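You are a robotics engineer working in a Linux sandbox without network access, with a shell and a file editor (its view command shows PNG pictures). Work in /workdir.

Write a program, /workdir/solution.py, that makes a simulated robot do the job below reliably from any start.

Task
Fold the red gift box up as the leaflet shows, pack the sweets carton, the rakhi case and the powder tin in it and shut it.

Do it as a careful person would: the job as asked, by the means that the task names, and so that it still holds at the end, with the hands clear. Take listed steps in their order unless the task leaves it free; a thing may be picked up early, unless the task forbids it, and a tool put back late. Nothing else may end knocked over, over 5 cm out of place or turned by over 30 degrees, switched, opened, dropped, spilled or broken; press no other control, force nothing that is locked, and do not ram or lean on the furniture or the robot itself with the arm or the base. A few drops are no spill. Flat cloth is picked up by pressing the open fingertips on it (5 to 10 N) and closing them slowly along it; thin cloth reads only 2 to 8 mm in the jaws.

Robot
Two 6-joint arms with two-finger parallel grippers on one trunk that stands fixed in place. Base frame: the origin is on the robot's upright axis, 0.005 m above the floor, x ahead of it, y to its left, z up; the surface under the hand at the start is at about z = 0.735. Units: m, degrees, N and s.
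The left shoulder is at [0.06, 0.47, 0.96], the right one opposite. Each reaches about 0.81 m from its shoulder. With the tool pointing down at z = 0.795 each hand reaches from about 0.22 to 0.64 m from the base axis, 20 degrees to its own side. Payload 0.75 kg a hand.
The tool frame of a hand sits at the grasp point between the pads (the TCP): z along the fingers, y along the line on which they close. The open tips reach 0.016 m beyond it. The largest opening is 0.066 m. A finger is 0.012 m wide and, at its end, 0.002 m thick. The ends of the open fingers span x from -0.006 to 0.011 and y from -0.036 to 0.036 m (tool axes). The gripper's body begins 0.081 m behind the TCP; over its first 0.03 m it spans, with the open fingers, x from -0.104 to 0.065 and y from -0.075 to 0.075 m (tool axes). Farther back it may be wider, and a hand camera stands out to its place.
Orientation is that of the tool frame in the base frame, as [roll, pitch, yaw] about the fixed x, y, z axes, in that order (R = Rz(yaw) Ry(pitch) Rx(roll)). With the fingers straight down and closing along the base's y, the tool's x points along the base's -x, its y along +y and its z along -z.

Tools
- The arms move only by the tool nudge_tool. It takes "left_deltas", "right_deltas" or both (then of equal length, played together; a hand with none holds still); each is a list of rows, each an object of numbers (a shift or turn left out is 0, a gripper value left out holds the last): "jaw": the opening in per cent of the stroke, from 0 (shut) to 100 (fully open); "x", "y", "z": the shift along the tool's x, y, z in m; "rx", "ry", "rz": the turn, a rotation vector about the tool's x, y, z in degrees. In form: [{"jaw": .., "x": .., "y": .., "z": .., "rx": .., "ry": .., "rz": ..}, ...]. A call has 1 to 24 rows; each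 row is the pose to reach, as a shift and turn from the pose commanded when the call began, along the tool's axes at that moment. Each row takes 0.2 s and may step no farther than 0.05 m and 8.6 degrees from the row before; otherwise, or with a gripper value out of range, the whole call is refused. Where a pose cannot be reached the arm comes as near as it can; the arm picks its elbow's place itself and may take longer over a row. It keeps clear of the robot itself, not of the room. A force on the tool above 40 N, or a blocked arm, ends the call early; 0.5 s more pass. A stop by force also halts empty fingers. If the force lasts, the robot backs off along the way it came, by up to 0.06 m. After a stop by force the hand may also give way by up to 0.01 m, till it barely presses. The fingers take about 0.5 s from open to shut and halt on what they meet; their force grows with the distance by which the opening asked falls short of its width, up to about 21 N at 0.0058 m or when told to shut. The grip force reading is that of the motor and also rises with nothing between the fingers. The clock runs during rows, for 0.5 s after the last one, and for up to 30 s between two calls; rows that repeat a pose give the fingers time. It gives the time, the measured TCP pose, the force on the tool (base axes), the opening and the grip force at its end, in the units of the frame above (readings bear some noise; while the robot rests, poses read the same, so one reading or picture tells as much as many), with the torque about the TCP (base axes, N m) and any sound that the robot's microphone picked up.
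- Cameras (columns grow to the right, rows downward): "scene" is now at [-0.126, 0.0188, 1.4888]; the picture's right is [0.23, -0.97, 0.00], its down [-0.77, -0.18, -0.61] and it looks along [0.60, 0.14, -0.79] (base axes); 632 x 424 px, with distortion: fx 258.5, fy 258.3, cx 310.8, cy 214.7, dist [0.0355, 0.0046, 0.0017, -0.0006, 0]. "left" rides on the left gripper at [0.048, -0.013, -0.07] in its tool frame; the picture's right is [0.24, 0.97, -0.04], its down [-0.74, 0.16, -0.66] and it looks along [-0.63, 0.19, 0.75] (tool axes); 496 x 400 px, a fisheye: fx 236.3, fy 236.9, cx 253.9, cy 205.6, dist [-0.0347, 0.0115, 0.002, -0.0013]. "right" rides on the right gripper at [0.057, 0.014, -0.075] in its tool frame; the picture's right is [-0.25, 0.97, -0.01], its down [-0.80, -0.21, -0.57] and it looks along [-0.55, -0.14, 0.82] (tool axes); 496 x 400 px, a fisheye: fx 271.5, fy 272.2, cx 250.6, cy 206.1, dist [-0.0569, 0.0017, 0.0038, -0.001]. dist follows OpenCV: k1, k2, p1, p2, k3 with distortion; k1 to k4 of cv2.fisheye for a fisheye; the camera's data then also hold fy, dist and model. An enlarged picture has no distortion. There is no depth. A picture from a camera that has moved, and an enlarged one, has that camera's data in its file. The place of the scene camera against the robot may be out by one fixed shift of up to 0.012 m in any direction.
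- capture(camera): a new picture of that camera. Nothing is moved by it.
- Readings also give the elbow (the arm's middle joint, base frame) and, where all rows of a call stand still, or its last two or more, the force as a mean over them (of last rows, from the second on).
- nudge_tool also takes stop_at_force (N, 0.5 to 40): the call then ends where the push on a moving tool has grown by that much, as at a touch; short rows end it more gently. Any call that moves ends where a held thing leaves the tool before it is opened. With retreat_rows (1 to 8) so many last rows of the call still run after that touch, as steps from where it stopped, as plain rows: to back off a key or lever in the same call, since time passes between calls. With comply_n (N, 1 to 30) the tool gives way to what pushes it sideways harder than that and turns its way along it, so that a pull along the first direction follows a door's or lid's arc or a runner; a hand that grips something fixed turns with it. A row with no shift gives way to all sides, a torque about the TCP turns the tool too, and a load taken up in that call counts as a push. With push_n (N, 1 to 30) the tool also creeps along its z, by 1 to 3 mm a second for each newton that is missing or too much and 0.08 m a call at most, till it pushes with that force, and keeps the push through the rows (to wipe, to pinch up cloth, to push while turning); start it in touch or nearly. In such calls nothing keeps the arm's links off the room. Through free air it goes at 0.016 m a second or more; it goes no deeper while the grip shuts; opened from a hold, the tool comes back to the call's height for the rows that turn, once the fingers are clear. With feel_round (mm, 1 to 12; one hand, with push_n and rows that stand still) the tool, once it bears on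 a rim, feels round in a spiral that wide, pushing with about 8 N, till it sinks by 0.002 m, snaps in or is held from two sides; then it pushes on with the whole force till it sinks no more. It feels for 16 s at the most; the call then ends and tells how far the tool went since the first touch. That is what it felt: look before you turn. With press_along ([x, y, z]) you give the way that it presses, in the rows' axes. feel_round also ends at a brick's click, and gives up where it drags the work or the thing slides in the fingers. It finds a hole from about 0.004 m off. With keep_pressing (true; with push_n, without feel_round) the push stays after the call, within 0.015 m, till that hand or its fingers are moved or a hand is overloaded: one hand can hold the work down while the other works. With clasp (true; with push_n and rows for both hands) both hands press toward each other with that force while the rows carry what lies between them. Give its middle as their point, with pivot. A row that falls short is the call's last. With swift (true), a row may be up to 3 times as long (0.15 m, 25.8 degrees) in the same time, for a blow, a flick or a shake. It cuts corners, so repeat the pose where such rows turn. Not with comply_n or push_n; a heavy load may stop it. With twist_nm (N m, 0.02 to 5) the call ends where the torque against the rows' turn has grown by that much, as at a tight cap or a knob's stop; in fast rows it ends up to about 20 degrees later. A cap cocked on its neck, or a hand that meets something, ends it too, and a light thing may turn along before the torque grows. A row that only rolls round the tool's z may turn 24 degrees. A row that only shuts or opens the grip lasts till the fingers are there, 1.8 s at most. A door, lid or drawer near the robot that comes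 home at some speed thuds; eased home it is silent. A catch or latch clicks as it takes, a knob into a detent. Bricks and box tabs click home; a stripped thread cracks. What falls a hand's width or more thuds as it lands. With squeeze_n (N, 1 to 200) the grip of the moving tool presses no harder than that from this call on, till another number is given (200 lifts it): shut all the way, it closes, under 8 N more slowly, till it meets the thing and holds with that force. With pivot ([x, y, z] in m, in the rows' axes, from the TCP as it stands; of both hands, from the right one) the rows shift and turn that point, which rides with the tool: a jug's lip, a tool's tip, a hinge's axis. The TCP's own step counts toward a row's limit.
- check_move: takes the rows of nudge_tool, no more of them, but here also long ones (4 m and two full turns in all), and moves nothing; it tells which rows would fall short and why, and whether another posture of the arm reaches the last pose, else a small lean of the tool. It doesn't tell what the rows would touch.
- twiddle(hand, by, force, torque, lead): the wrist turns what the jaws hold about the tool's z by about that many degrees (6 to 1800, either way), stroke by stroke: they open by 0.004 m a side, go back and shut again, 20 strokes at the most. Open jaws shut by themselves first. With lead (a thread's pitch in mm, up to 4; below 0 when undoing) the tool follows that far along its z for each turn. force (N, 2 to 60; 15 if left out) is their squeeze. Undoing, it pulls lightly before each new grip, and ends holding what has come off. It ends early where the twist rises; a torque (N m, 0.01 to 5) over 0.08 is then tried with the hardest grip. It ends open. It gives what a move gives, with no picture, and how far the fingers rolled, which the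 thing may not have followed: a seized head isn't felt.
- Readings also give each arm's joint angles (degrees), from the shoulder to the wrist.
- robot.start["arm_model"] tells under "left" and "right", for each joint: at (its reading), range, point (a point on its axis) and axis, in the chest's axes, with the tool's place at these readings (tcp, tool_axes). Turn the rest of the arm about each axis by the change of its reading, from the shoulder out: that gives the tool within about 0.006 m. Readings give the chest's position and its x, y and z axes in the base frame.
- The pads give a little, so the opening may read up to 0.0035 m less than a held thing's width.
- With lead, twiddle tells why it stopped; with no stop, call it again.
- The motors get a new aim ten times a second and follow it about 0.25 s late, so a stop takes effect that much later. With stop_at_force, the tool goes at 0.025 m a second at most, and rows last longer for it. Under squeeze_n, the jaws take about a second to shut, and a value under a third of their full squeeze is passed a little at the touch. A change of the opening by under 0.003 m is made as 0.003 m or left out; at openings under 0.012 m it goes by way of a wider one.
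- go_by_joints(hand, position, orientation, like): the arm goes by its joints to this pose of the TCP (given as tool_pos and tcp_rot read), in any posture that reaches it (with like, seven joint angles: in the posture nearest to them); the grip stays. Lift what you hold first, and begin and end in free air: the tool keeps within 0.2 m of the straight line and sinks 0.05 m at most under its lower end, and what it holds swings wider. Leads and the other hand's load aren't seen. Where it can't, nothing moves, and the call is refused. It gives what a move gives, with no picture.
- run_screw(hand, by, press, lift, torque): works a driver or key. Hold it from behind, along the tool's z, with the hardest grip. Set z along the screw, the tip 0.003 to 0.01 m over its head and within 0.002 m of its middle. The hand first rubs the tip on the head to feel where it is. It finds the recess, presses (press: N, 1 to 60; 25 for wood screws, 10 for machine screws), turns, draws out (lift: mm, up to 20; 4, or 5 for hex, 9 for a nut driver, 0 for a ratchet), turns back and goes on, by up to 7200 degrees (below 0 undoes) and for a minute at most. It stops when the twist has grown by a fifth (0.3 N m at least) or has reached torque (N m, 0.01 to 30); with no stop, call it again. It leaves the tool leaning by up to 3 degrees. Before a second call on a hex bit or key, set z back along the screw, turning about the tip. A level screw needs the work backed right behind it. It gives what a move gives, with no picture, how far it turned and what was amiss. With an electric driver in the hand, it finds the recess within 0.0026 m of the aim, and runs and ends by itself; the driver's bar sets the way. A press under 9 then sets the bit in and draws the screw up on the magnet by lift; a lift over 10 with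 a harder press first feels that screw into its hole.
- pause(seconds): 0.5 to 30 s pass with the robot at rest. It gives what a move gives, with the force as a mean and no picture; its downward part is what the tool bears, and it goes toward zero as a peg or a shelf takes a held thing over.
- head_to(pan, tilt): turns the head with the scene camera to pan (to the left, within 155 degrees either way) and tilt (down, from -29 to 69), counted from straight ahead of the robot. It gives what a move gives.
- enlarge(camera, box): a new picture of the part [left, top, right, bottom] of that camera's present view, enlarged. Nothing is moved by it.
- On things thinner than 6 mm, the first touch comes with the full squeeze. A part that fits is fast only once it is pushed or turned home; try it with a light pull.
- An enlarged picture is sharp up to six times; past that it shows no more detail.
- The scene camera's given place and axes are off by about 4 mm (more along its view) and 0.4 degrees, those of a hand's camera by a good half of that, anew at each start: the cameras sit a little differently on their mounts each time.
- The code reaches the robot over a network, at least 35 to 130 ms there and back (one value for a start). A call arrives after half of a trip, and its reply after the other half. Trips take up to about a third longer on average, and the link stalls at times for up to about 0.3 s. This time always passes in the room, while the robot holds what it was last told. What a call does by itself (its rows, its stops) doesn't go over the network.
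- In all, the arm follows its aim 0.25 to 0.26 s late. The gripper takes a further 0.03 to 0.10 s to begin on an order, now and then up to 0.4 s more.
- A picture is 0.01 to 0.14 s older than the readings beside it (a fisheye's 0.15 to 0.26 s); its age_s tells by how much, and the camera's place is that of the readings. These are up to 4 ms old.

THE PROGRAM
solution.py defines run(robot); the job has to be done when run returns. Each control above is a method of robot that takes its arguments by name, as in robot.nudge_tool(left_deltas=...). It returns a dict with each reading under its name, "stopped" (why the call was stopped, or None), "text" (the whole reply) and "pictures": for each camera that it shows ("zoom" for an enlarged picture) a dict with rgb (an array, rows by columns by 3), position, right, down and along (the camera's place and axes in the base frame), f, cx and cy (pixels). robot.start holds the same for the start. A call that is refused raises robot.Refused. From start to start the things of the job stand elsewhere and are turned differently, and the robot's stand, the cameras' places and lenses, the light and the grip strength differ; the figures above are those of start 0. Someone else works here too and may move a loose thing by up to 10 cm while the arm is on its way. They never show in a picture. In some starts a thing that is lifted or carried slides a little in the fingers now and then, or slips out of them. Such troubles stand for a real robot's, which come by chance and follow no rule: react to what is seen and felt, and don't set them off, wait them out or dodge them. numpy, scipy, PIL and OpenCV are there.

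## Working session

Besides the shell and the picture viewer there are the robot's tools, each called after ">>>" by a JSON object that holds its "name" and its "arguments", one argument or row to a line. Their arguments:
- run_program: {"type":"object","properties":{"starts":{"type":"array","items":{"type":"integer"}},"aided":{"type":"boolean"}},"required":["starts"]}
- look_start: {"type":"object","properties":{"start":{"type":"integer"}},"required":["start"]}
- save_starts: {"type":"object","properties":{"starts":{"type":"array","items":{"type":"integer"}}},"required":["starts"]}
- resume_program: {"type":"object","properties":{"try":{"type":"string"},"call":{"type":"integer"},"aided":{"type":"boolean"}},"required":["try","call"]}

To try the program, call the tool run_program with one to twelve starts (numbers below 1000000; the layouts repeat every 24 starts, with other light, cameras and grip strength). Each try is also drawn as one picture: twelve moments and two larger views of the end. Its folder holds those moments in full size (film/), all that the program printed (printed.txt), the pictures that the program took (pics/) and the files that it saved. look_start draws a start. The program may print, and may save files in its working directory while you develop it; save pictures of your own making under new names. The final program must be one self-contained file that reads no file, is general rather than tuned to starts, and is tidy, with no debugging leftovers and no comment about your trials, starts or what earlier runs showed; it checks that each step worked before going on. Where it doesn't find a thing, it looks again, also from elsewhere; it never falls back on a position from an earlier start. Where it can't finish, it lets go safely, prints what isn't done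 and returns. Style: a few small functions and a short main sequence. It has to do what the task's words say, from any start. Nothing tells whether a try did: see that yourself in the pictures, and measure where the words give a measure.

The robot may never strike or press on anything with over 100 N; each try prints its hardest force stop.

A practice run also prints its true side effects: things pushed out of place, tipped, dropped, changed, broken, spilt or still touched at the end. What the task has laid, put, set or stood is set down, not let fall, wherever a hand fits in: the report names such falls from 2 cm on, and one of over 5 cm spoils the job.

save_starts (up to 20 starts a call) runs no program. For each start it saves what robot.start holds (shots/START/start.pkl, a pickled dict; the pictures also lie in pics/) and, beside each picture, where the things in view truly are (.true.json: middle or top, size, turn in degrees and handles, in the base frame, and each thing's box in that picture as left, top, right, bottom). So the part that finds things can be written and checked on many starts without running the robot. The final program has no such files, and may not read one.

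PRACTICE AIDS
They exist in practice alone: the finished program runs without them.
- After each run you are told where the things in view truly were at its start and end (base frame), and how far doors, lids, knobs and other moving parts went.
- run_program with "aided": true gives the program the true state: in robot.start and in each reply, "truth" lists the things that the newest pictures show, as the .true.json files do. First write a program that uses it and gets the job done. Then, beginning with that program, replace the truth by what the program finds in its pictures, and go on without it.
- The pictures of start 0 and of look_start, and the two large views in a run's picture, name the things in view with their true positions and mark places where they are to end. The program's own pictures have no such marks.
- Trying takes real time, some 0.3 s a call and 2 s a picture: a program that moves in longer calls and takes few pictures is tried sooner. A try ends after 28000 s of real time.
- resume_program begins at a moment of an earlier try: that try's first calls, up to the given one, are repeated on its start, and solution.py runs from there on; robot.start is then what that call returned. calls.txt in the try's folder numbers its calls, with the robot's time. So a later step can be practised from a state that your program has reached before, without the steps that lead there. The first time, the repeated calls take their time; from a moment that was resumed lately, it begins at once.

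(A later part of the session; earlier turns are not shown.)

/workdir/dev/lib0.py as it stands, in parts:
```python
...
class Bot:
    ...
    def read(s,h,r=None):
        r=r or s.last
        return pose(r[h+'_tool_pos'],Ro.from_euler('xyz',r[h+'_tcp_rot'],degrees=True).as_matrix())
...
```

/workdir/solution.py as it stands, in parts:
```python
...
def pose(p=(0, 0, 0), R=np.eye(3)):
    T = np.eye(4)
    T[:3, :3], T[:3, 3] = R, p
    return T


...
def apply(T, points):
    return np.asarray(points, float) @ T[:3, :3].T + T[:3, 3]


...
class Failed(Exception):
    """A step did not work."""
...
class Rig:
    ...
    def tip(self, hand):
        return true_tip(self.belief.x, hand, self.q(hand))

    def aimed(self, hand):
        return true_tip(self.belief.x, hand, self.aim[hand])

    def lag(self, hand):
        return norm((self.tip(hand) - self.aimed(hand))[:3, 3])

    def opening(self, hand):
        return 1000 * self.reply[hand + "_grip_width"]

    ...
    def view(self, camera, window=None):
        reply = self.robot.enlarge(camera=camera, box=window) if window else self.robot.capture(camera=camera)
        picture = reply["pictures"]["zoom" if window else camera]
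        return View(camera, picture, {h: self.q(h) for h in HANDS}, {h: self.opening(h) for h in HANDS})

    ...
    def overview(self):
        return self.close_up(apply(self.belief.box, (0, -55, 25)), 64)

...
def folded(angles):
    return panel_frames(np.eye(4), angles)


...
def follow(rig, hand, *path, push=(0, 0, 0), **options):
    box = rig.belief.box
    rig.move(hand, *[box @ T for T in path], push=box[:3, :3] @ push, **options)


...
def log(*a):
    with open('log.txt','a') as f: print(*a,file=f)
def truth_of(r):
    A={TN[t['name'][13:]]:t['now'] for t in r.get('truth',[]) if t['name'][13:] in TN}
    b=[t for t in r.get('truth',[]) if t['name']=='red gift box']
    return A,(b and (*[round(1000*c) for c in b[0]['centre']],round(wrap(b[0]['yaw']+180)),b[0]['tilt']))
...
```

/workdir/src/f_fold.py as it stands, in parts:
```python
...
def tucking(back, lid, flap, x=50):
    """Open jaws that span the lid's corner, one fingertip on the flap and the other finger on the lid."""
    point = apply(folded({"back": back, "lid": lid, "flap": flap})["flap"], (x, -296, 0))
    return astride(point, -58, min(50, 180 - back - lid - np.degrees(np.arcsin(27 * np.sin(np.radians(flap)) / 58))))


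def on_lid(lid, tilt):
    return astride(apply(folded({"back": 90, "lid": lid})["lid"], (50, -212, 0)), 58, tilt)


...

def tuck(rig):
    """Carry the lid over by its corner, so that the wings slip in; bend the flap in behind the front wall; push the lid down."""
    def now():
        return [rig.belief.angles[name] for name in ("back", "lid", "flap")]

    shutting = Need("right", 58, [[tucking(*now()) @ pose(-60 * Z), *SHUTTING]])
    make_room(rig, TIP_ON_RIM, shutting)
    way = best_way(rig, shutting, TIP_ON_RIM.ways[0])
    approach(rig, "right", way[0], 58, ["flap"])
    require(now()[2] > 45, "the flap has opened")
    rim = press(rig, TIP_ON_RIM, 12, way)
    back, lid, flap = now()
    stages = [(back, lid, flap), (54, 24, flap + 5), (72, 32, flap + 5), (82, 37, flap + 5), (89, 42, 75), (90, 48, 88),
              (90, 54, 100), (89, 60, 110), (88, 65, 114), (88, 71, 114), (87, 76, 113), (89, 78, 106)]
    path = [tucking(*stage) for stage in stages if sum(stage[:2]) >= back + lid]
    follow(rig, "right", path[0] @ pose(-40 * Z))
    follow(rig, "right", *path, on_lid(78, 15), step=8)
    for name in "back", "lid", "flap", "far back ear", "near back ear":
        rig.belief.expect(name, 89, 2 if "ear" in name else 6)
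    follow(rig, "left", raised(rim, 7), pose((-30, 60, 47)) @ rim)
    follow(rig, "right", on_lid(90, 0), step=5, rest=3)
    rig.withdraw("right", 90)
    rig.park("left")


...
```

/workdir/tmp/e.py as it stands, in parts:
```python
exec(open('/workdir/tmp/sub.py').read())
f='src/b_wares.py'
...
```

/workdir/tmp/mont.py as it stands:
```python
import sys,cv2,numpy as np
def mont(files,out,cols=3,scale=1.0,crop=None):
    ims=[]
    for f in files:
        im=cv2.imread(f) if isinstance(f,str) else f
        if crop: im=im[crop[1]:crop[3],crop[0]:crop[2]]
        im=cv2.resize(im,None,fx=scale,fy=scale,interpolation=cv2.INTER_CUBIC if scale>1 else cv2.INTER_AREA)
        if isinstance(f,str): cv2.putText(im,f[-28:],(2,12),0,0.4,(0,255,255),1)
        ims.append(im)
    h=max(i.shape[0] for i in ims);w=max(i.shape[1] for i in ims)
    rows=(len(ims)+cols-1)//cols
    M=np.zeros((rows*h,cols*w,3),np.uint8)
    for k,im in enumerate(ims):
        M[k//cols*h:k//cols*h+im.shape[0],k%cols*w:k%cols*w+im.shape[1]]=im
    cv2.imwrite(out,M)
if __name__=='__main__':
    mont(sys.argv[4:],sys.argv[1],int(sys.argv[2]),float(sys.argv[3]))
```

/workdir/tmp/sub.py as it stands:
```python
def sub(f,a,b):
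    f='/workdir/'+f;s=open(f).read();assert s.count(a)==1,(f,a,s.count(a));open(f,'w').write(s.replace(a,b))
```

View /workdir/tmp/m.png

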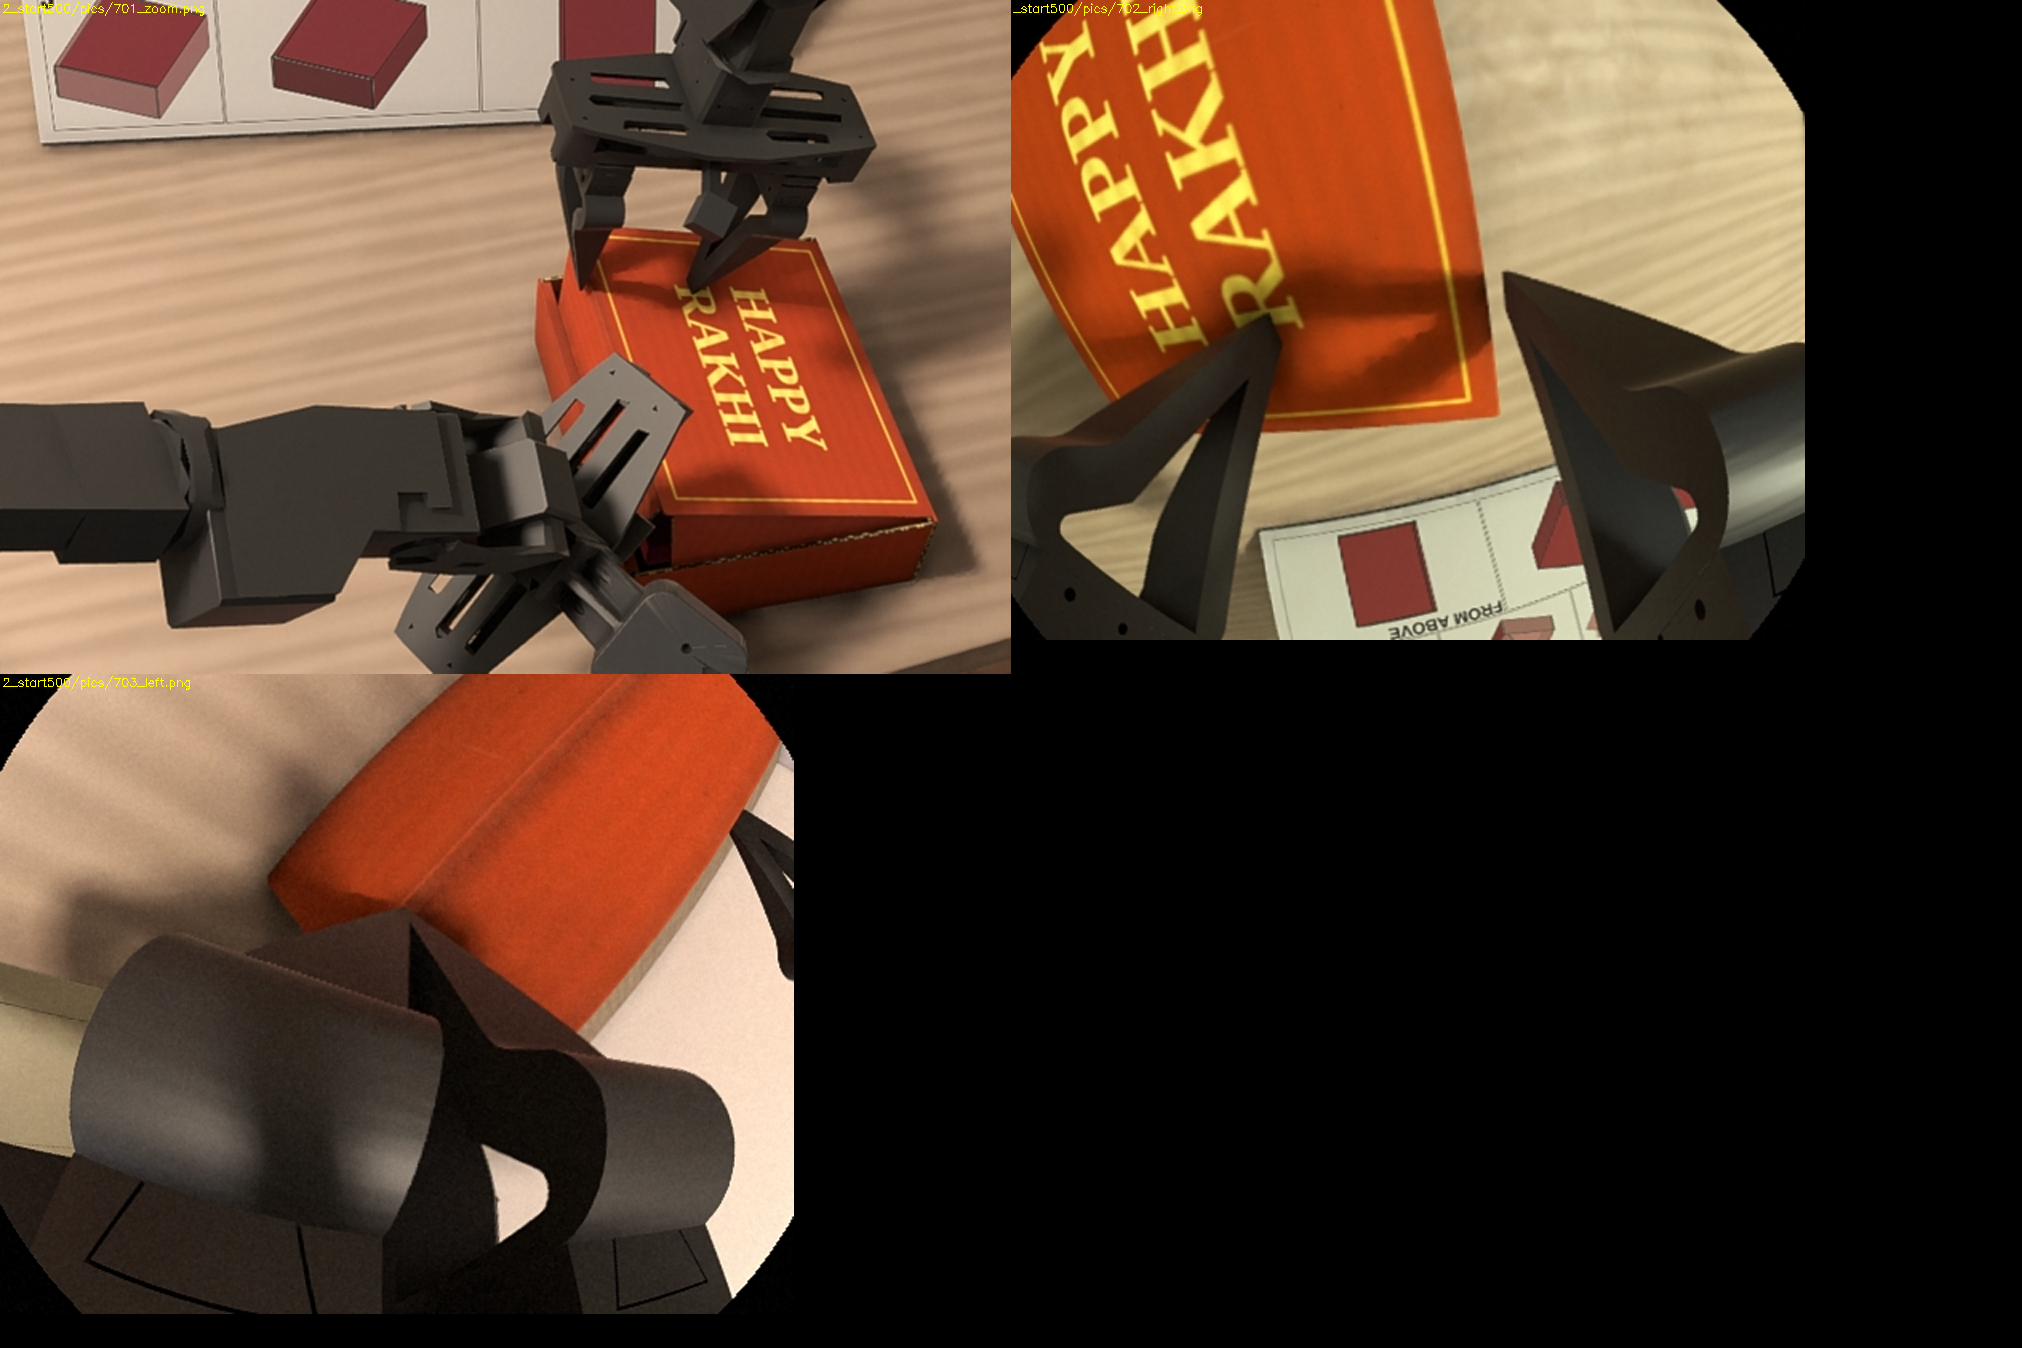

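```bash
cd /workdir; for r in 488 500 487; do echo == $r; tail -32 runs/101_start$r/log.txt | cut -c1-190 | paste - - | sed "s/'//g; s/far //g; s/near //g" | cut -c1-260; done; grep -n "== saved" runs/101_start*/log.txt | cut -c1-80
```

```text
== 488
 . r [ 50.9  41.9 152.6] [ 51.2 -11.6 130. ] w58.0 F0.2 [-8 -2  1] lag3	   651  {front: 90, lid: 40, flap: 73, side: 89, wing: 86, side: 89, wing: 87} (345, -272, 748, -5, 0)
 . r [ 51.2  52.  133. ] [ 51.2  -4.1 118. ] w58.0 F0.9 [-7 -3  1] lag4	   653  {front: 90, lid: 48, flap: 80, side: 89, wing: 87, side: 89, wing: 87} (345, -272, 748, -5, 0)
 . r [ 50.9  54.4 116.9] [ 50.9  -2.8 107.3] w58.0 F0.0 [-7 -5  1] lag4	   655  {front: 90, lid: 60, flap: 82, side: 89, wing: 87, side: 89, wing: 87} (345, -272, 748, -5, 0)
 . r [ 50.9  56.5 104.7] [51.1 -1.4 98.4] w58.2 F0.3 [-5 -2  3] lag6	   657  {front: 90, lid: 65, flap: 88, side: 89, wing: 87, side: 89, wing: 88} (345, -272, 748, -5, 0)
 . r [51.  55.4 94.6] [51.1 -2.8 91.8] w58.2 F1.1 [-6 -3  2] lag5	   659  {front: 90, lid: 68, flap: 100, side: 89, wing: 88, side: 89, wing: 88} (345, -272, 748, -5, 0)
 . r [50.6 58.9 80.3] [50.8  0.8 83.7] w58.2 F0.2 [-6 -4  1] lag4	   661  {front: 90, lid: 74, flap: 102, side: 89, wing: 88, side: 89, wing: 88} (345, -272, 748, -5, 0)
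 . r [50.2 60.2 71.1] [50.3  2.5 78.3] w58.2 F0.9 [-6 -3  2] lag4	   663  {front: 90, lid: 77, flap: 102, side: 89, wing: 88, side: 89, wing: 88} (345, -272, 748, -5, 0)
 . r [49.5 65.2 60.2] [49.6  8.6 73.1] w58.0 F0.3 [-6 -5  2] lag3	   665  {front: 90, lid: 81, flap: 94, side: 89, wing: 88, side: 89, wing: 88} (345, -272, 748, -5, 0)
 . r [51.  63.4 87.7] [51.3  7.4 72.8] w58.0 F0.3 [ 9  4 -2] lag2	   667  {front: 90, lid: 81, flap: 94, side: 89, wing: 88, side: 89, wing: 88} (345, -272, 748, -5, 0)
 . l [-75.3  70.5  64.7] [-75.3  70.5  64.7] w0.0 F22.5 [ 1 -6 -6] lag4	   669  {front: 90, lid: 81, flap: 94, side: 89, wing: 88, side: 89, wing: 88} (345, -272, 748, -5, 0)
 . l [-103.   130.1  103.6] [-103.   130.1  103.6] w0.0 F22.7 [  4 -14  -3] lag4	   671  {front: 90, back: 87, lid: 81, flap: 94, side: 89, wing: 88, wing: 88} (345, -272, 748, -5, 0)
 . r [51.3 68.6 56.4] [51.4 10.6 55.6] w58.0 F0.1 [-8 -5  2] lag3	   673  {front: 90, back: 88, lid: 91, flap: 88, side: 89, wing: 88, wing: 88} (345, -272, 748, -5, 0)
   look 677 0.69 [ 347.2 -271.8   -4.8] (345, -272, 748, -5, 0) back 88/87.6 lid 91/91.2 flap 89/88.5 back ear 89/89.5 back ear 89/?	MISHAP the wing is outside the box [shut, require]
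== saved 679 mishap t=1213	   look 684 0.68 [ 345.9 -271.4   -4.8] (345, -272, 748, -5, 0) lid 96/91.2
   look 687 0.75 [ 345.6 -271.2   -4.8] (345, -272, 748, -5, 0) lid 95/91.2 wing 47/87.9 wing 40/88.0	   look 690 0.7 [ 346.1 -271.4   -4.8] (345, -272, 748, -5, 0) wing 46/87.9 wing 40/88.0
== saved 692 next step 9 t=1250	   693 end {back: 88, lid: 91, back ear: 90, wing: 88, side: 89, back ear: 90, wing: 88} (345, -272, 748, -5, 0)
== 500
   597  {front: 90, lid: 24, flap: 66, wing: 89, side: 89, wing: 87} (409, -162, 738, -18, 0)	 . r [ 50.6 -29.5 196.2] [ 50.4 -66.7 151.6] w58.1 F0.1 [-6 -3  3] lag1
   599  {front: 90, lid: 32, flap: 62, wing: 89, side: 89, wing: 87} (409, -162, 738, -18, 0)	 . r [ 51.   14.2 177.6] [ 51.  -32.4 142.8] w58.1 F0.0 [-8 -4  0] lag1
   601  {front: 90, lid: 34, flap: 62, side: 89, wing: 89, side: 89, wing: 87} (409, -162, 738, -18, 0)	 . r [ 50.6  43.7 150.6] [ 50.3 -10.  128.3] w58.1 F0.3 [-7 -5  0] lag2
   603  {front: 90, lid: 42, flap: 68, side: 89, wing: 89, side: 89, wing: 87} (409, -162, 738, -18, 0)	 . r [ 50.3  52.1 131.6] [ 50.2  -4.  116.6] w58.1 F0.5 [-8 -5  1] lag2
   605  {front: 90, lid: 49, flap: 77, side: 89, wing: 89, side: 89, wing: 87} (409, -162, 738, -18, 0)	 . r [ 50.4  55.4 114.7] [ 50.2  -1.9 105.3] w58.1 F1.0 [-8 -5  0] lag3
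   607  {front: 90, lid: 61, flap: 79, side: 89, wing: 89, side: 89, wing: 87} (409, -162, 738, -18, 0)	 . r [ 50.3  55.9 104.2] [50.2 -1.9 98.2] w58.1 F0.8 [-7 -6  2] lag5
   609  {front: 90, lid: 65, flap: 87, side: 89, wing: 89, side: 89, wing: 87} (409, -162, 738, -18, 0)	 . r [50.1 55.2 93.4] [49.9 -2.8 90.9] w58.1 F0.7 [-8 -6  1] lag4
   611  {front: 90, lid: 68, flap: 98, side: 89, wing: 89, side: 89, wing: 87} (409, -162, 738, -18, 0)	 . r [49.9 58.8 79. ] [49.6  0.4 82.5] w58.5 F1.2 [-8 -7  1] lag3
   613  {front: 90, lid: 74, flap: 100, side: 89, wing: 89, side: 89, wing: 88} (409, -162, 738, -18, 0)	 . r [49.  59.5 70.2] [48.8  1.9 77.9] w58.1 F0.6 [-10  -7   1] lag4
   615  {front: 90, lid: 77, flap: 102, side: 89, wing: 89, side: 89, wing: 88} (409, -162, 738, -18, 0)	 . r [49.  64.1 59.5] [49.   7.5 72.5] w58.1 F0.3 [-11 -10   1] lag2
   617  {front: 90, lid: 80, flap: 94, side: 89, wing: 89, side: 89, wing: 88} (409, -162, 738, -18, 0)	 . r [50.6 64.8 87.2] [50.3  8.7 72.4] w58.1 F0.2 [10  8 -2] lag1
   619  {front: 90, lid: 81, flap: 94, side: 89, wing: 89, side: 89, wing: 88} (409, -162, 738, -18, 0)	 . l [-75.1  71.4  59.9] [-75.1  71.4  59.9] w0.0 F18.5 [ 0  0 -6] lag1
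   621  {front: 90, lid: 81, flap: 94, side: 89, wing: 89, side: 89, wing: 88} (409, -162, 738, -18, 0)	 . l [-103.4  131.4  100.5] [-103.4  131.4  100.5] w0.0 F19.1 [  7 -10  -5] lag3
   623  {front: 90, back: 87, lid: 81, flap: 94, side: 89, wing: 89} (409, -162, 738, -18, 0)	 . r [50.8 69.6 54.5] [50.6 11.5 54.2] w58.1 F1.0 [-10  -8   2] lag1
   625  {front: 90, back: 88, lid: 92, flap: 88, side: 89, wing: 89} (409, -162, 738, -18, 0)	   look 629 0.72 [ 408.8 -163.1  -17.9] (409, -162, 738, -18, 0) back 86/87.7 lid 92/91.6 flap 89/88.1 back ear 89/89.5 back ear 90/?
== saved 631 next step 9 t=1087	   636 end {} (409, -162, 738, -18, 0)
== 487
   686  {front: 90, lid: 26, flap: 64, wing: 87, side: 90, wing: 88} (365, -264, 740, -3, 0)	 . r [ 50.3 -29.8 194.4] [ 50.3 -67.  149.9] w58.0 F0.6 [ 3 -2  4] lag1
   688  {front: 90, lid: 32, flap: 66, wing: 87, side: 90, wing: 88} (365, -264, 740, -3, 0)	 . r [ 51.6  14.6 175.2] [ 51.2 -32.6 141.5] w58.0 F0.1 [-6 -1  1] lag2
   690  {front: 90, lid: 36, flap: 67, side: 89, wing: 87, side: 90, wing: 88} (365, -264, 740, -3, 0)	 . r [ 51.2  44.  149.5] [ 50.8  -9.6 127.5] w58.0 F0.2 [-7 -4  2] lag2
   692  {front: 90, lid: 41, flap: 74, side: 89, wing: 87, side: 90, wing: 88} (365, -264, 740, -3, 0)	 . r [ 51.2  52.4 129.7] [ 51.   -3.7 115. ] w58.0 F0.5 [-8 -4  1] lag2
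   694  {front: 90, lid: 52, flap: 79, side: 89, wing: 87, side: 90, wing: 88} (365, -264, 740, -3, 0)	 . r [ 51.2  54.8 113.8] [ 51.1  -2.5 104.7] w58.0 F0.0 [-9 -4  2] lag2
   696  {front: 90, lid: 62, flap: 83, side: 89, wing: 87, side: 90, wing: 88} (365, -264, 740, -3, 0)	 . r [ 50.8  55.7 102.2] [50.6 -2.2 96.6] w58.2 F0.3 [-8 -4  1] lag4
   698  {front: 90, lid: 66, flap: 94, side: 89, wing: 88, side: 90, wing: 88} (365, -264, 740, -3, 0)	 . r [50.8 58.5 93. ] [50.6  0.3 90.3] w58.2 F1.0 [-7 -2  3] lag6
   700  {front: 90, lid: 70, flap: 94, side: 89, wing: 88, side: 89, wing: 88} (365, -264, 740, -3, 0)	 . r [50.4 60.6 78.4] [50.1  2.5 82.2] w58.2 F0.7 [-7 -4  2] lag5
   702  {front: 90, lid: 75, flap: 100, side: 89, wing: 88, side: 89, wing: 88} (365, -264, 740, -3, 0)	 . r [49.9 62.  67.8] [49.7  4.3 75.6] w58.2 F0.9 [-8 -4  2] lag5
   704  {front: 90, lid: 78, flap: 101, side: 89, wing: 88, side: 89, wing: 88} (365, -264, 740, -3, 0)	 . r [49.9 65.8 57.9] [50.   9.4 71.2] w58.0 F0.3 [-8 -6  2] lag3
   706  {front: 90, lid: 82, flap: 94, side: 89, wing: 88, side: 89, wing: 88} (365, -264, 740, -3, 0)	 . r [52.1 63.5 86. ] [51.9  7.4 71.4] w58.0 F0.1 [10  5 -4] lag3
   708  {front: 90, lid: 82, flap: 94, side: 89, wing: 88, side: 89, wing: 88} (365, -264, 740, -3, 0)	 . l [-76.2  71.7  59.5] [-76.2  71.7  59.5] w0.0 F25.6 [ 0 -4 -7] lag1
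   710  {front: 90, lid: 82, flap: 94, side: 89, wing: 88, side: 89, wing: 88} (365, -264, 740, -3, 0)	 . l [-106.3  130.4   98.5] [-106.3  130.4   98.5] w0.0 F25.6 [  4 -14  -4] lag2
   712  {front: 90, back: 87, lid: 82, flap: 94, side: 89, wing: 88} (365, -264, 740, -3, 0)	 . r [51.8 69.1 54. ] [51.7 11.3 53.9] w57.8 F0.1 [-9 -6  4] lag2
   714  {front: 90, back: 88, lid: 93, flap: 87, side: 89, wing: 88} (365, -264, 740, -3, 0)	   look 719 0.74 [ 357.  -267.6   -3.3] (365, -264, 740, -3, 0) back 89/87.7 lid 93/92.6 flap 89/87.2 back ear 89/89.5 back ear 89/?
== saved 721 next step 9 t=1213	   726 end {back: 88, lid: 93, back ear: 90, side: 89, back ear: 90, wing: 88} (365, -264, 740, -3, 0)
runs/101_start487/log.txt:1:== saved 33 next step 1 t=44
runs/101_start487/log.txt:8:== saved 62 mishap t=96
runs/101_start487/log.txt:12:== saved 82 mishap t=127
runs/101_start487/log.txt:16:== saved 100 mishap t=158
runs/101_start487/log.txt:47:== saved 244 next step 2 t=394
runs/101_start487/log.txt:48:== saved 265 next step 3 t=442
runs/101_start487/log.txt:60:== saved 304 next step 4 t=525
runs/101_start487/log.txt:94:== saved 404 next step 5 t=694
runs/101_start487/log.txt:106:== saved 441 next step 6 t=776
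runs/101_start487/log.txt:146:== saved 531 next step 7 t=960
runs/101_start487/log.txt:155:== saved 546 mishap t=977
runs/101_start487/log.txt:174:== saved 609 mishap t=1068
runs/101_start487/log.txt:189:== saved 659 next step 8 t=1141
runs/101_start487/log.txt:231:== saved 721 next step 9 t=1213
runs/101_start488/log.txt:1:== saved 33 next step 1 t=49
runs/101_start488/log.txt:31:== saved 159 mishap t=290
runs/101_start488/log.txt:42:== saved 211 next step 2 t=379
runs/101_start488/log.txt:47:== saved 243 next step 3 t=448
runs/101_start488/log.txt:59:== saved 282 next step 4 t=533
runs/101_start488/log.txt:88:== saved 370 next step 5 t=688
runs/101_start488/log.txt:100:== saved 410 next step 6 t=776
runs/101_start488/log.txt:140:== saved 504 next step 7 t=969
runs/101_start488/log.txt:170:== saved 617 next step 8 t=1136
runs/101_start488/log.txt:213:== saved 679 mishap t=1213
runs/101_start488/log.txt:217:== saved 692 next step 9 t=1250
runs/101_start500/log.txt:1:== saved 33 next step 1 t=46
runs/101_start500/log.txt:35:== saved 185 next step 2 t=318
runs/101_start500/log.txt:40:== saved 217 next step 3 t=382
runs/101_start500/log.txt:52:== saved 251 next step 4 t=461
runs/101_start500/log.txt:78:== saved 331 next step 5 t=599
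runs/101_start500/log.txt:90:== saved 368 next step 6 t=681
runs/101_start500/log.txt:126:== saved 444 next step 7 t=840
runs/101_start500/log.txt:161:== saved 571 next step 8 t=1022
runs/101_start500/log.txt:203:== saved 631 next step 9 t=1087
```

```bash
cd /workdir && cat src/g_pack.py; grep -n "GIFTS =" -A4 src/*.py
```

```text
# ---------------------------------------------------------------- packing

SLOTS = {"sweets carton": (0, -36, CARD), "rakhi case": (-30, 27, CARD), "powder tin": (36, 27, CARD)}
BEHIND_FLAP = 60.5
FINGER_GAP = 4
GENTLE = 15
EASY = 10000


def obstacles(rig, name):
    """The box's standing panels and the other gifts, as blocks."""
    panels = [Block(T @ pose((corners.min(0) + corners.max(0)) / 2), np.ptp(corners, axis=0))
              for T, (parent, corners) in zip(rig.belief.frames.values(), PANELS.values()) if parent]
    return panels + [block for other, block in rig.blocks.items() if other in GIFTS and other != name]


def turns(name):
    return [pose(R=rot(Z * angle)) for angle in range(0, 360, GIFTS[name].symmetry or 45)]


def holds(rig, name, frame):
    """For each hand and lean, the roomiest pose that holds a gift at a place: its cramp, and the pose."""
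    blocks, opening, best = obstacles(rig, name), min(66, rig.blocks[name].size[1] + 2 * FINGER_GAP), {}
    for hand, lean in product(HANDS, (0, 12, -12, 25, -25, 40, -40)):
        options = []
        for turn in turns(name):
            T = frame @ turn @ pose(Z * (4 + abs(lean) / 15), attitude(0, lean))
            centres, radii = arm_balls(hand, joints(hand, T), opening)
            room = min((block.distance(centres) - radii).min() for block in blocks)
            options.append((rig.cramp(hand, [T, raised(T, 65)]) + shortfall(3 * room + 8) + 20 * abs(lean), T))
        best[hand, lean] = min(options, key=lambda option: option[0])
    return best


def transfer(starts, ends):
    """The best hold to carry a gift with from one place to another: cramp, hand and the poses at both."""
    key = min(starts, key=lambda key: starts[key][0] + ends[key][0])
    return starts[key][0] + ends[key][0], key[0], starts[key][1], ends[key][1]


def free_places(rig, name):
    """Some places for a gift, wholly on the board or wholly on the table, that are in easy reach of both hands."""
    size, board, places = rig.blocks[name].size, rig.blocks["board"], []
    blocks = obstacles(rig, name) + [rig.blocks["leaflet"]]
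    rim = outline(GIFTS["rakhi case"], size)[0][::4]
    for point, yaw in product(grid(range(260, 560, 20), np.arange(-220, 200, 20)).reshape(-1, 3), range(0, GIFTS[name].symmetry or 1, 45)):
        frame = pose(ground(rig, point, name), rot(Z * yaw))
        points = apply(frame, rim)
        edge = board.distance(points, 2)
        if (edge.max() < 0 or edge.min() > 14) and rig.on_table(points[::4]) > 0:
            room = min(block.distance(points + 12 * Z).min() for block in blocks)
            stretch = max(norm((point - SHOULDER[hand])[:2]) - reach for hand, reach in (("right", 540), ("left", 620)))
            places += [(max(stretch, 0) - 3 * min(room, 35), frame)] * bool(room > 12)
    chosen = []
    for _, frame in sorted(places, key=lambda place: place[0]):
        if all(norm((frame - other)[:3, 3]) + norm(rotvec(inv(frame) @ other)) > 50 for other in chosen):
            chosen.append(frame)
    return chosen[:6]


def plan_transfer(rig, name):
    """The next move of a gift, straight into its slot if that is easy, else to a place from which it is, and its cramp."""
    starts, ends = holds(rig, name, rig.blocks[name].frame), holds(rig, name, rig.belief.box @ pose(SLOTS[name]))
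    plans = [transfer(starts, ends)]
    if plans[0][0] > min(cramp for cramp, _ in ends.values()) + 4000:
        for between in (holds(rig, name, frame) for frame in free_places(rig, name)):
            cramp, *move = transfer(starts, between)
            plans.append((cramp + transfer(between, ends)[0] + 2500, *move))
    cramp, *move = min(plans, key=lambda plan: plan[0])
    return cramp, name, *move


def carry(rig, name, hand, end):
    """Carry a gift to a pose of the hand, no higher than it has to be to pass over what lies on the way."""
    start, radius = rig.aimed(hand), norm(rig.blocks[name].size[:2]) / 2 + 25
    path, edges = rig.across(hand, start, end, 20), edges_in_space(rig.belief.x)[0]
    walls = edges[edges[:, 2] < rig.belief.x[2] + WALL + 5]
    for T in path:
        T[2, 3] = walls[norm(walls[:, :2] - T[:2, 3], axis=1) < radius, 2].max(initial=rig.belief.x[2] + 28) + 19
    rig.move(hand, *path, step=21)
    rig.settle(hand, 1.2)
    rig.move(hand, raised(end, 8), step=12)
    rig.move(hand, raised(end, -1), step=3)


def move_gift(rig, name, hand, start, end):
    """Pick a gift up, after a close look at it, and set it down elsewhere."""
    seen = rig.blocks[name]
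    rig.park(OTHER[hand])
    rig.travel(hand, raised(start @ pose(-50 * Z), 25), jaw=66, rest=2)
    require(sight(rig, name, rig.view(hand), seen.frame[:3, 3], 16, slack=0.15), f"the {name} was moved")
    frame = max((rig.blocks[name].frame @ turn for turn in turns(name)), key=lambda T: np.vdot(T[:3, :3], seen.frame[:3, :3]))
    frame[2, 3] = seen.frame[2, 3]
    start, width = frame @ inv(seen.frame) @ start, seen.size[1]
    rig.move(hand, raised(start, 24), jaw=min(66, width + 3 * FINGER_GAP))
    rig.settle(hand)
    now, share = refine(rig.belief.x, rig.view(hand), GIFTS[name], rig.blocks[name])
    require(share > 0.4 and norm((now.frame - frame)[:2, 3]) < 7, f"the {name} was moved")
    rig.move(hand, start, step=6)
    require(abs(rig.grip(hand, 0, GENTLE) - width) < 7, f"the fingers missed the {name}")
    try:
        carry(rig, name, hand, end)
    except Failed:
        if abs(rig.grip(hand, 0, GENTLE) - width) < 7:
            carry(rig, name, hand, start)
        raise
    rig.grip(hand, min(66, width + 2 * FINGER_GAP), GENTLE)
    rig.move(hand, raised(end, 70), step=15, rest=1)
    rig.blocks[name] = Block(end @ inv(start) @ frame, seen.size)


PACKING = Need("right", 66, [[pose(slot, attitude(0, 0)) for slot in SLOTS.values()]])


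def in_slot(rig, name):
    """Whether a gift lies in its slot, clear of where the lid's flap comes down."""
    frame = inv(rig.belief.box) @ rig.blocks[name].frame
    foremost = apply(frame, outline(GIFTS[name], rig.blocks[name].size)[0])[:, 1].max()
    return norm(frame[:3, 3] - SLOTS[name]) < 10 and foremost < BEHIND_FLAP


def find_again(rig, name):
    """Find a gift from the head or, where something hides it, from a hand that passes from its last place to the box."""
    if find_gift(rig, name):
        return
    for roll, point in product((0, 80), np.linspace(rig.blocks[name].frame[:3, 3], rig.belief.x[:3], 3)):
        hand = nearer_hand(point)
        rig.park(OTHER[hand])
        rig.travel(hand, lookout(rig, hand, apply(inv(rig.belief.box), point + 130 * Z), 0, 0, roll), jaw=66, rest=2)
        if sight(rig, name, rig.view(hand), point, 90):
            return
    raise Failed(f"the {name} isn't in sight")


def draw_nearer(rig, name):
    """Reach over a gift with slanting fingers and draw it toward the nearer shoulder."""
    block = rig.blocks[name]
    middle = apply(block.frame, Z * (block.size[2] - 10))
    hand = nearer_hand(middle)
    out = unit((middle - SHOULDER[hand]) * [1, 1, 0])
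    ahead = middle + np.outer(range(100), out)
    behind = ahead[block.distance(ahead) < 22][-1]
    path = [min((pose(behind - way * out, attitude(bearing(out), lean)) for lean in range(0, 56, 4)), key=lambda T: rig.cramp(hand, [T]))
            for way in (0, 45, 90)]
    rig.park(OTHER[hand])
    rig.travel(hand, raised(path[0], 30), jaw=28)
    rig.settle(hand, 1.2)
    rig.move(hand, *path, step=6)
    rig.move(hand, pose(10 * out + 40 * Z) @ path[-1])


def easiest_move(rig, names):
    plans = []
    for name in names:
        if all(cramp > EASY for cramp, *_ in plans):
            plans.append(plan_transfer(rig, name))
    return min(plans, key=lambda plan: plan[0])[1:]


def pack(rig):
    """Set the gifts down in their slots, by way of a place between the hands if need be, until all are seen there."""
    for _ in range(20):
        rig.look()
        make_room(rig, PACKING)
        for name in GIFTS:
            find_again(rig, name)
        waiting = [name for name in GIFTS if not in_slot(rig, name)]
        if not waiting:
            rig.blocks = {name: block for name, block in rig.blocks.items() if name not in GIFTS}
            return
        name, hand, start, end = easiest_move(rig, waiting)
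        try:
            if min(rig.margins(hand, start)) < 0:
                draw_nearer(rig, name)
            else:
                move_gift(rig, name, hand, start, end)
            rig.park(hand)
        except Failed:
            let_go(rig)
    raise Failed("the gifts aren't all in their places")
src/b_wares.py:4:GIFTS = {"sweets carton": Kind([(103, 49), (110, 52), (117, 55)], 20, 180, (0, 1, -1), 2, 0.7),
src/b_wares.py-5-         "rakhi case": Kind([(52, 52), (57, 57)], 18, 90, (-1, 0.7, 0.3), 2, 0.6),
src/b_wares.py-6-         "powder tin": Kind([(45, 45), (49, 49)], 19, 0, (-0.3, 0, 1), 2, 0.8)}
src/b_wares.py-7-BOARD = Kind(list(product((266, 280, 294), (141, 151, 161))), 9, 180, None, 3, 0.25)
src/b_wares.py-8-TIN_LABEL = 0.82
```

```bash
cd /workdir && cat mk; cat tmp/sub.py; cp -r src old/src_100 2>/dev/null; python3 - <<'E'
exec(open('tmp/sub.py').read())
sub('src/f_fold.py','''    stages = [(back, lid, flap), (54, 24, flap + 5), (72, 32, flap + 5), (82, 37, flap + 5), (89, 42, 75), (90, 48, 88),
              (90, 54, 100), (89, 60, 110), (88, 65, 114), (88, 71, 114), (87, 76, 113), (89, 78, 106)]
    path = [tucking(*stage) for stage in stages if sum(stage[:2]) >= back + lid]
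    follow(rig, "right", path[0] @ pose(-40 * Z))
    follow(rig, "right", *path, on_lid(78, 15), step=8)
''','''    stages = [(back, lid, flap), (54, 24, flap + 5), (72, 32, flap + 5), (82, 37, flap + 5), (89, 42, 75), (90, 48, 88), (90, 54, 100)]
    path = [tucking(*stage) for stage in stages if sum(stage[:2]) >= back + lid]
    follow(rig, "right", path[0] @ pose(-40 * Z))
    follow(rig, "right", *path, step=8)
    slip_flap_in(rig)
''')
sub('src/f_fold.py','''def tuck(rig):
''','''def slip_flap_in(rig):
    """Bend the flap under and lower it behind the front wall; if it catches on the rim, lift it and bend it further."""
    for further in 3, 6, 9:
        stages = (89, 60, 110), (88, 65, 114), (88, 71, 114), (87, 76, 113)
        follow(rig, "right", *[pose(-further * Y) @ tucking(*stage) for stage in stages], tucking(89, 79, 106), step=6)
        if rig.lag("right") < 6:
            return follow(rig, "right", on_lid(78, 15), step=8)
    raise Failed("the flap doesn't go in")


def tuck(rig):
''')
E
cat > tmp/x103.py <<'E'
def tipof(A,fy,fz):
    best=min(((abs(apply(inv(folded(A|{'back':b})['flap']),(50,fy,fz))[2]+0.3),b) for b in np.arange(78,92,.25)))
    T=folded(A|{'back':best[1]})['flap'];return 'b%.1f r%.0f tip%s'%(best[1],-269-apply(inv(T),(50,fy,fz))[1],apply(T,(0,-313.3,.75))[1:])
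def probe(rig,tag):
    rig.overview();A,b=truth_of(rig.robot.last);rig.view('left');A|=truth_of(rig.robot.last)[0]
    T=inv(rig.belief.box)@rig.tip('right');j=rig.opening('right');p=apply(T,[(0,j/2,0),(0,-j/2,0)]);p=p[p[:,1].argmax()]
    d=(inv(rig.belief.box)@rig.tip('right')-inv(rig.belief.box)@rig.aimed('right'))[:3,3]
    log(tag,rig.robot.n,p[1:],'lag',d,{k:A.get(k) for k in('back','lid','flap')},tipof(A,*p[1:]),np.round(rig.reply['right_force']),b[:2])
def slip_flap_in(rig):
    S=(89, 60, 110), (88, 65, 114), (88, 71, 114), (87, 76, 113)
    for further in -6,0,3,6,9:
        follow(rig, "right", *[pose(-further * Y) @ tucking(*stage) for stage in S[:3]], step=6)
        probe(rig,'at rim %d'%further)
        if further in(-6,9):
            follow(rig, "right", pose(-further * Y) @ tucking(*S[3]), pose(-min(further,0) * Y) @ tucking(89, 79, 106), step=6)
            probe(rig,'  end')
    follow(rig, "right", on_lid(78, 15), step=8);probe(rig,'on lid')
E
./rs 101_start500 571 8 99 1; cat tmp/x103.py >> solution.py
```

```text
#!/bin/bash
cat src/*.py dev/devtools.py "$@" > solution.py; python3 -c "import ast;ast.parse(open('/workdir/solution.py').read());exec(open('/workdir/solution.py').read())"
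def sub(f,a,b):
    f='/workdir/'+f;s=open(f).read();assert s.count(a)==1,(f,a,s.count(a));open(f,'w').write(s.replace(a,b))
```

>>> {"name": "resume_program", "arguments": {
  "try": "101_start500",
  "call": 571,
  "aided": true
}}

```text
start 500: the program ran to its end; ended at 1110 s after 62 calls; force stops 0; side effects: none; picture: runs/103_start500/film.png
truly, at the start (base frame, m): red gift box middle [0.384, 0.011, 0.738], turned -166.0 degrees; sweets carton middle [0.43, 0.368, 0.755], turned 118.0 degrees; red gift box inside top [0.384, 0.01, 0.739], turned -166.0 degrees; rakhi case middle [0.363, 0.305, 0.755], turned 52.0 degrees; powder tin middle [0.292, 0.283, 0.756], turned 152.0 degrees; red gift box right front ear middle [0.245, 0.08, 0.738], turned to -0.0 degrees (shut 90.0, open 0.0); red gift box right side middle [0.27, -0.018, 0.738], turned to -0.0 degrees (shut 90.0, open 0.0); red gift box front wall middle [0.358, 0.109, 0.738], turned to -0.0 degrees (shut 90.0, open 0.0); red gift box wall top middle [0.351, 0.136, 0.738], turned to -0.0 degrees (shut 90.0, open 0.0); red gift box inner wall middle [0.344, 0.163, 0.738], turned to -0.0 degrees (shut 90.0, open 0.0); red gift box right back ear middle [0.295, -0.115, 0.738], turned to 0.0 degrees (shut 90.0, open 0.0); red gift box back wall middle [0.409, -0.086, 0.738], turned to -0.0 degrees (shut 90.0, open 0.0); small project board middle [0.349, 0.316, 0.742], turned -63.0 degrees; red gift box left front ear middle [0.471, 0.139, 0.738], turned to -0.0 degrees (shut 90.0, open 0.0); red gift box left side middle [0.497, 0.04, 0.738], turned to -0.0 degrees (shut 90.0, open 0.0); red gift box left back ear middle [0.522, -0.056, 0.738], turned to 0.0 degrees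 (shut 90.0, open 0.0)
truly, at the end (base frame, m): red gift box middle [0.408, -0.163, 0.738], turned 162.0 degrees; red gift box inside top [0.408, -0.164, 0.739], turned 162.0 degrees; rakhi case middle [0.388, -0.125, 0.748], turned 71.0 degrees; small project board middle [0.349, 0.316, 0.742], turned -63.0 degrees
truly, parts that move: red gift box right front ear turns from 90 (shut) to 0 (open) degrees: -0 at the start, -2 to 143.5 on the way, 89.6 at the end; red gift box right side turns from 90 (shut) to 0 (open) degrees: -0 at the start, -0 to 138.1 on the way, 89.2 at the end; red gift box front wall turns from 90 (shut) to 0 (open) degrees: -0 at the start, -3.6 to 90.9 on the way, 89.5 at the end; red gift box wall top turns from 90 (shut) to 0 (open) degrees: -0 at the start, -4.1 to 90.1 on the way, 87.8 at the end; red gift box inner wall turns from 90 (shut) to 0 (open) degrees: -0 at the start, -1.1 to 125.1 on the way, 91.4 at the end; red gift box right back ear turns from 90 (shut) to 0 (open) degrees: 0 at the start, -1.6 to 142.1 on the way, 87.8 at the end; red gift box back wall turns from 90 (shut) to 0 (open) degrees: -0 at the start, -2.2 to 87.7 on the way, 87.7 at the end; red gift box left front ear turns from 90 (shut) to 0 (open) degrees: -0 at the start, -7.3 to 143.4 on the way, 89.6 at the end
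```

```bash
cd /workdir && cat runs/103_start500/log.txt | cut -c1-220
```

```text
 slide [ 409.7 -164.7] -18
   look 574 0.7 [ 399.1 -156.4  -10.9] (400, -155, 738, -11, 0) front 90/89.5 rim 91/87.8 inner 91/91.4 back 34/35.7 lid 19/17.2 flap 63/? far side 92/89.2 far front ear 87/89.6 far back ear 85/85.6 far wing 90/89.1 near
 grip slide r 0 [92.5  0.  24.4] [91.4  0.  24.5] w1.1 F24.2 [1 0 4]
   look 581 0.69 [ 408.2 -163.9  -17.9] (409, -163, 738, -18, 0) 
   look 585 0.71 [ 408.1 -164.   -17.8] (409, -163, 738, -18, 0) flap 58/61.4
   look 588 0.76 [ 407.8 -163.9  -17.7] (409, -163, 738, -18, 0) 
at rim -6 599 [63.8 79.6] lag [-0.6  1.7  2.5] {'back': None, 'lid': 74.5, 'flap': 87.3} b78.5 r43 tip[64.1 77.9] [-9. -7.  2.] (409, -163)
  end 602 [70.7 66.4] lag [-0.   0.5 11.1] {'back': None, 'lid': 71.4, 'flap': 90.3} b84.0 r50 tip[67.9 71.4] [-14. -11.  11.] (409, -163)
at rim 0 605 [58.1 79.7] lag [-1.3  1.9  2.6] {'back': None, 'lid': 73.6, 'flap': 101.4} b84.0 r28 tip[60.3 63.3] [-9. -7.  1.] (409, -163)
at rim 3 608 [56.8 80.6] lag [-1.6  3.4  3.4] {'back': None, 'lid': 73.3, 'flap': 104.3} b84.2 r27 tip[58.3 63.1] [-8. -5.  1.] (409, -163)
at rim 6 611 [53.8 80.2] lag [-2.3  3.5  3.1] {'back': None, 'lid': 72.9, 'flap': 110.1} b84.2 r28 tip[53.7 63.6] [-8. -6.  2.] (408, -163)
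at rim 9 614 [51.3 79.9] lag [-2.3  4.   2.8] {'back': None, 'lid': 71.8, 'flap': 114.5} b84.2 r30 tip[50.1 66. ] [-8. -6.  1.] (408, -163)
  end 617 [63.8 57.5] lag [-0.8  0.6  2. ] {'back': None, 'lid': 78.0, 'flap': 99.9} b86.2 r34 tip[63.8 47.2] [-12. -11.   1.] (408, -163)
on lid 620 [64.3 87.8] lag [ 0.7 -0.8  1.6] {'back': None, 'lid': 80.5, 'flap': 93.9} b88.8 r-8 tip[69.6 35.3] [10.  7. -2.] (408, -163)
   look 626 0.71 [ 407.9 -163.7  -18.3] (408, -163, 738, -18, 0) back 86/87.7 lid 93/91.6 flap 89/88.2 far back ear 89/89.5 near back ear 89/?
== saved 628 next step 9 t=1097
   633 end {} (408, -163, 738, -18, 0)
```

```bash
cd /workdir && python3 - <<'E'
exec(open('tmp/sub.py').read())
sub('src/f_fold.py','''    for further in 3, 6, 9:
        stages = (89, 60, 110), (88, 65, 114), (88, 71, 114), (87, 76, 113)
        follow(rig, "right", *[pose(-further * Y) @ tucking(*stage) for stage in stages], tucking(89, 79, 106), step=6)
        if rig.lag("right") < 6:
''','''    stages = (88, 65, 114), (88, 71, 114), (87, 76, 113), (89, 79, 106)
    for further in 5, 9, 12:
        follow(rig, "right", tucking(89, 60, 110), *[pose(-further * Y) @ tucking(*stage) for stage in stages], step=6)
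        if rig.lag("right") < 7:
''')
E
ls runs/100_start500/pics | tail -42 | grep png | tr '\n' ' '
```

```text
736_zoom.png 737_right.png 740_zoom.png 741_right.png 744_zoom.png 745_left.png 762_zoom.png 763_scene.png 764_zoom.png 765_zoom.png 766_scene.png 767_zoom.png 768_zoom.png 769_scene.png 770_zoom.png 771_zoom.png 772_scene.png 773_zoom.png 774_zoom.png 775_scene.png 776_zoom.png 
```

```bash
cd /workdir && ls runs/100_start500/pics | grep png | tail -40 | head -26| tr '\n' ' '; cd runs/100_start500/pics; python3 /workdir/tmp/mont.py /workdir/tmp/m.png 3 1 740_zoom.png 741_right.png 744_zoom.png 745_left.png 762_zoom.png 763_scene.png
```

```text
673_zoom.png 674_right.png 680_zoom.png 681_right.png 685_zoom.png 686_right.png 689_zoom.png 690_left.png 704_zoom.png 705_right.png 710_zoom.png 713_zoom.png 714_right.png 718_zoom.png 719_right.png 725_zoom.png 726_right.png 729_zoom.png 730_right.png 736_zoom.png 737_right.png 740_zoom.png 741_right.png 744_zoom.png 745_left.png 762_zoom.png 
```

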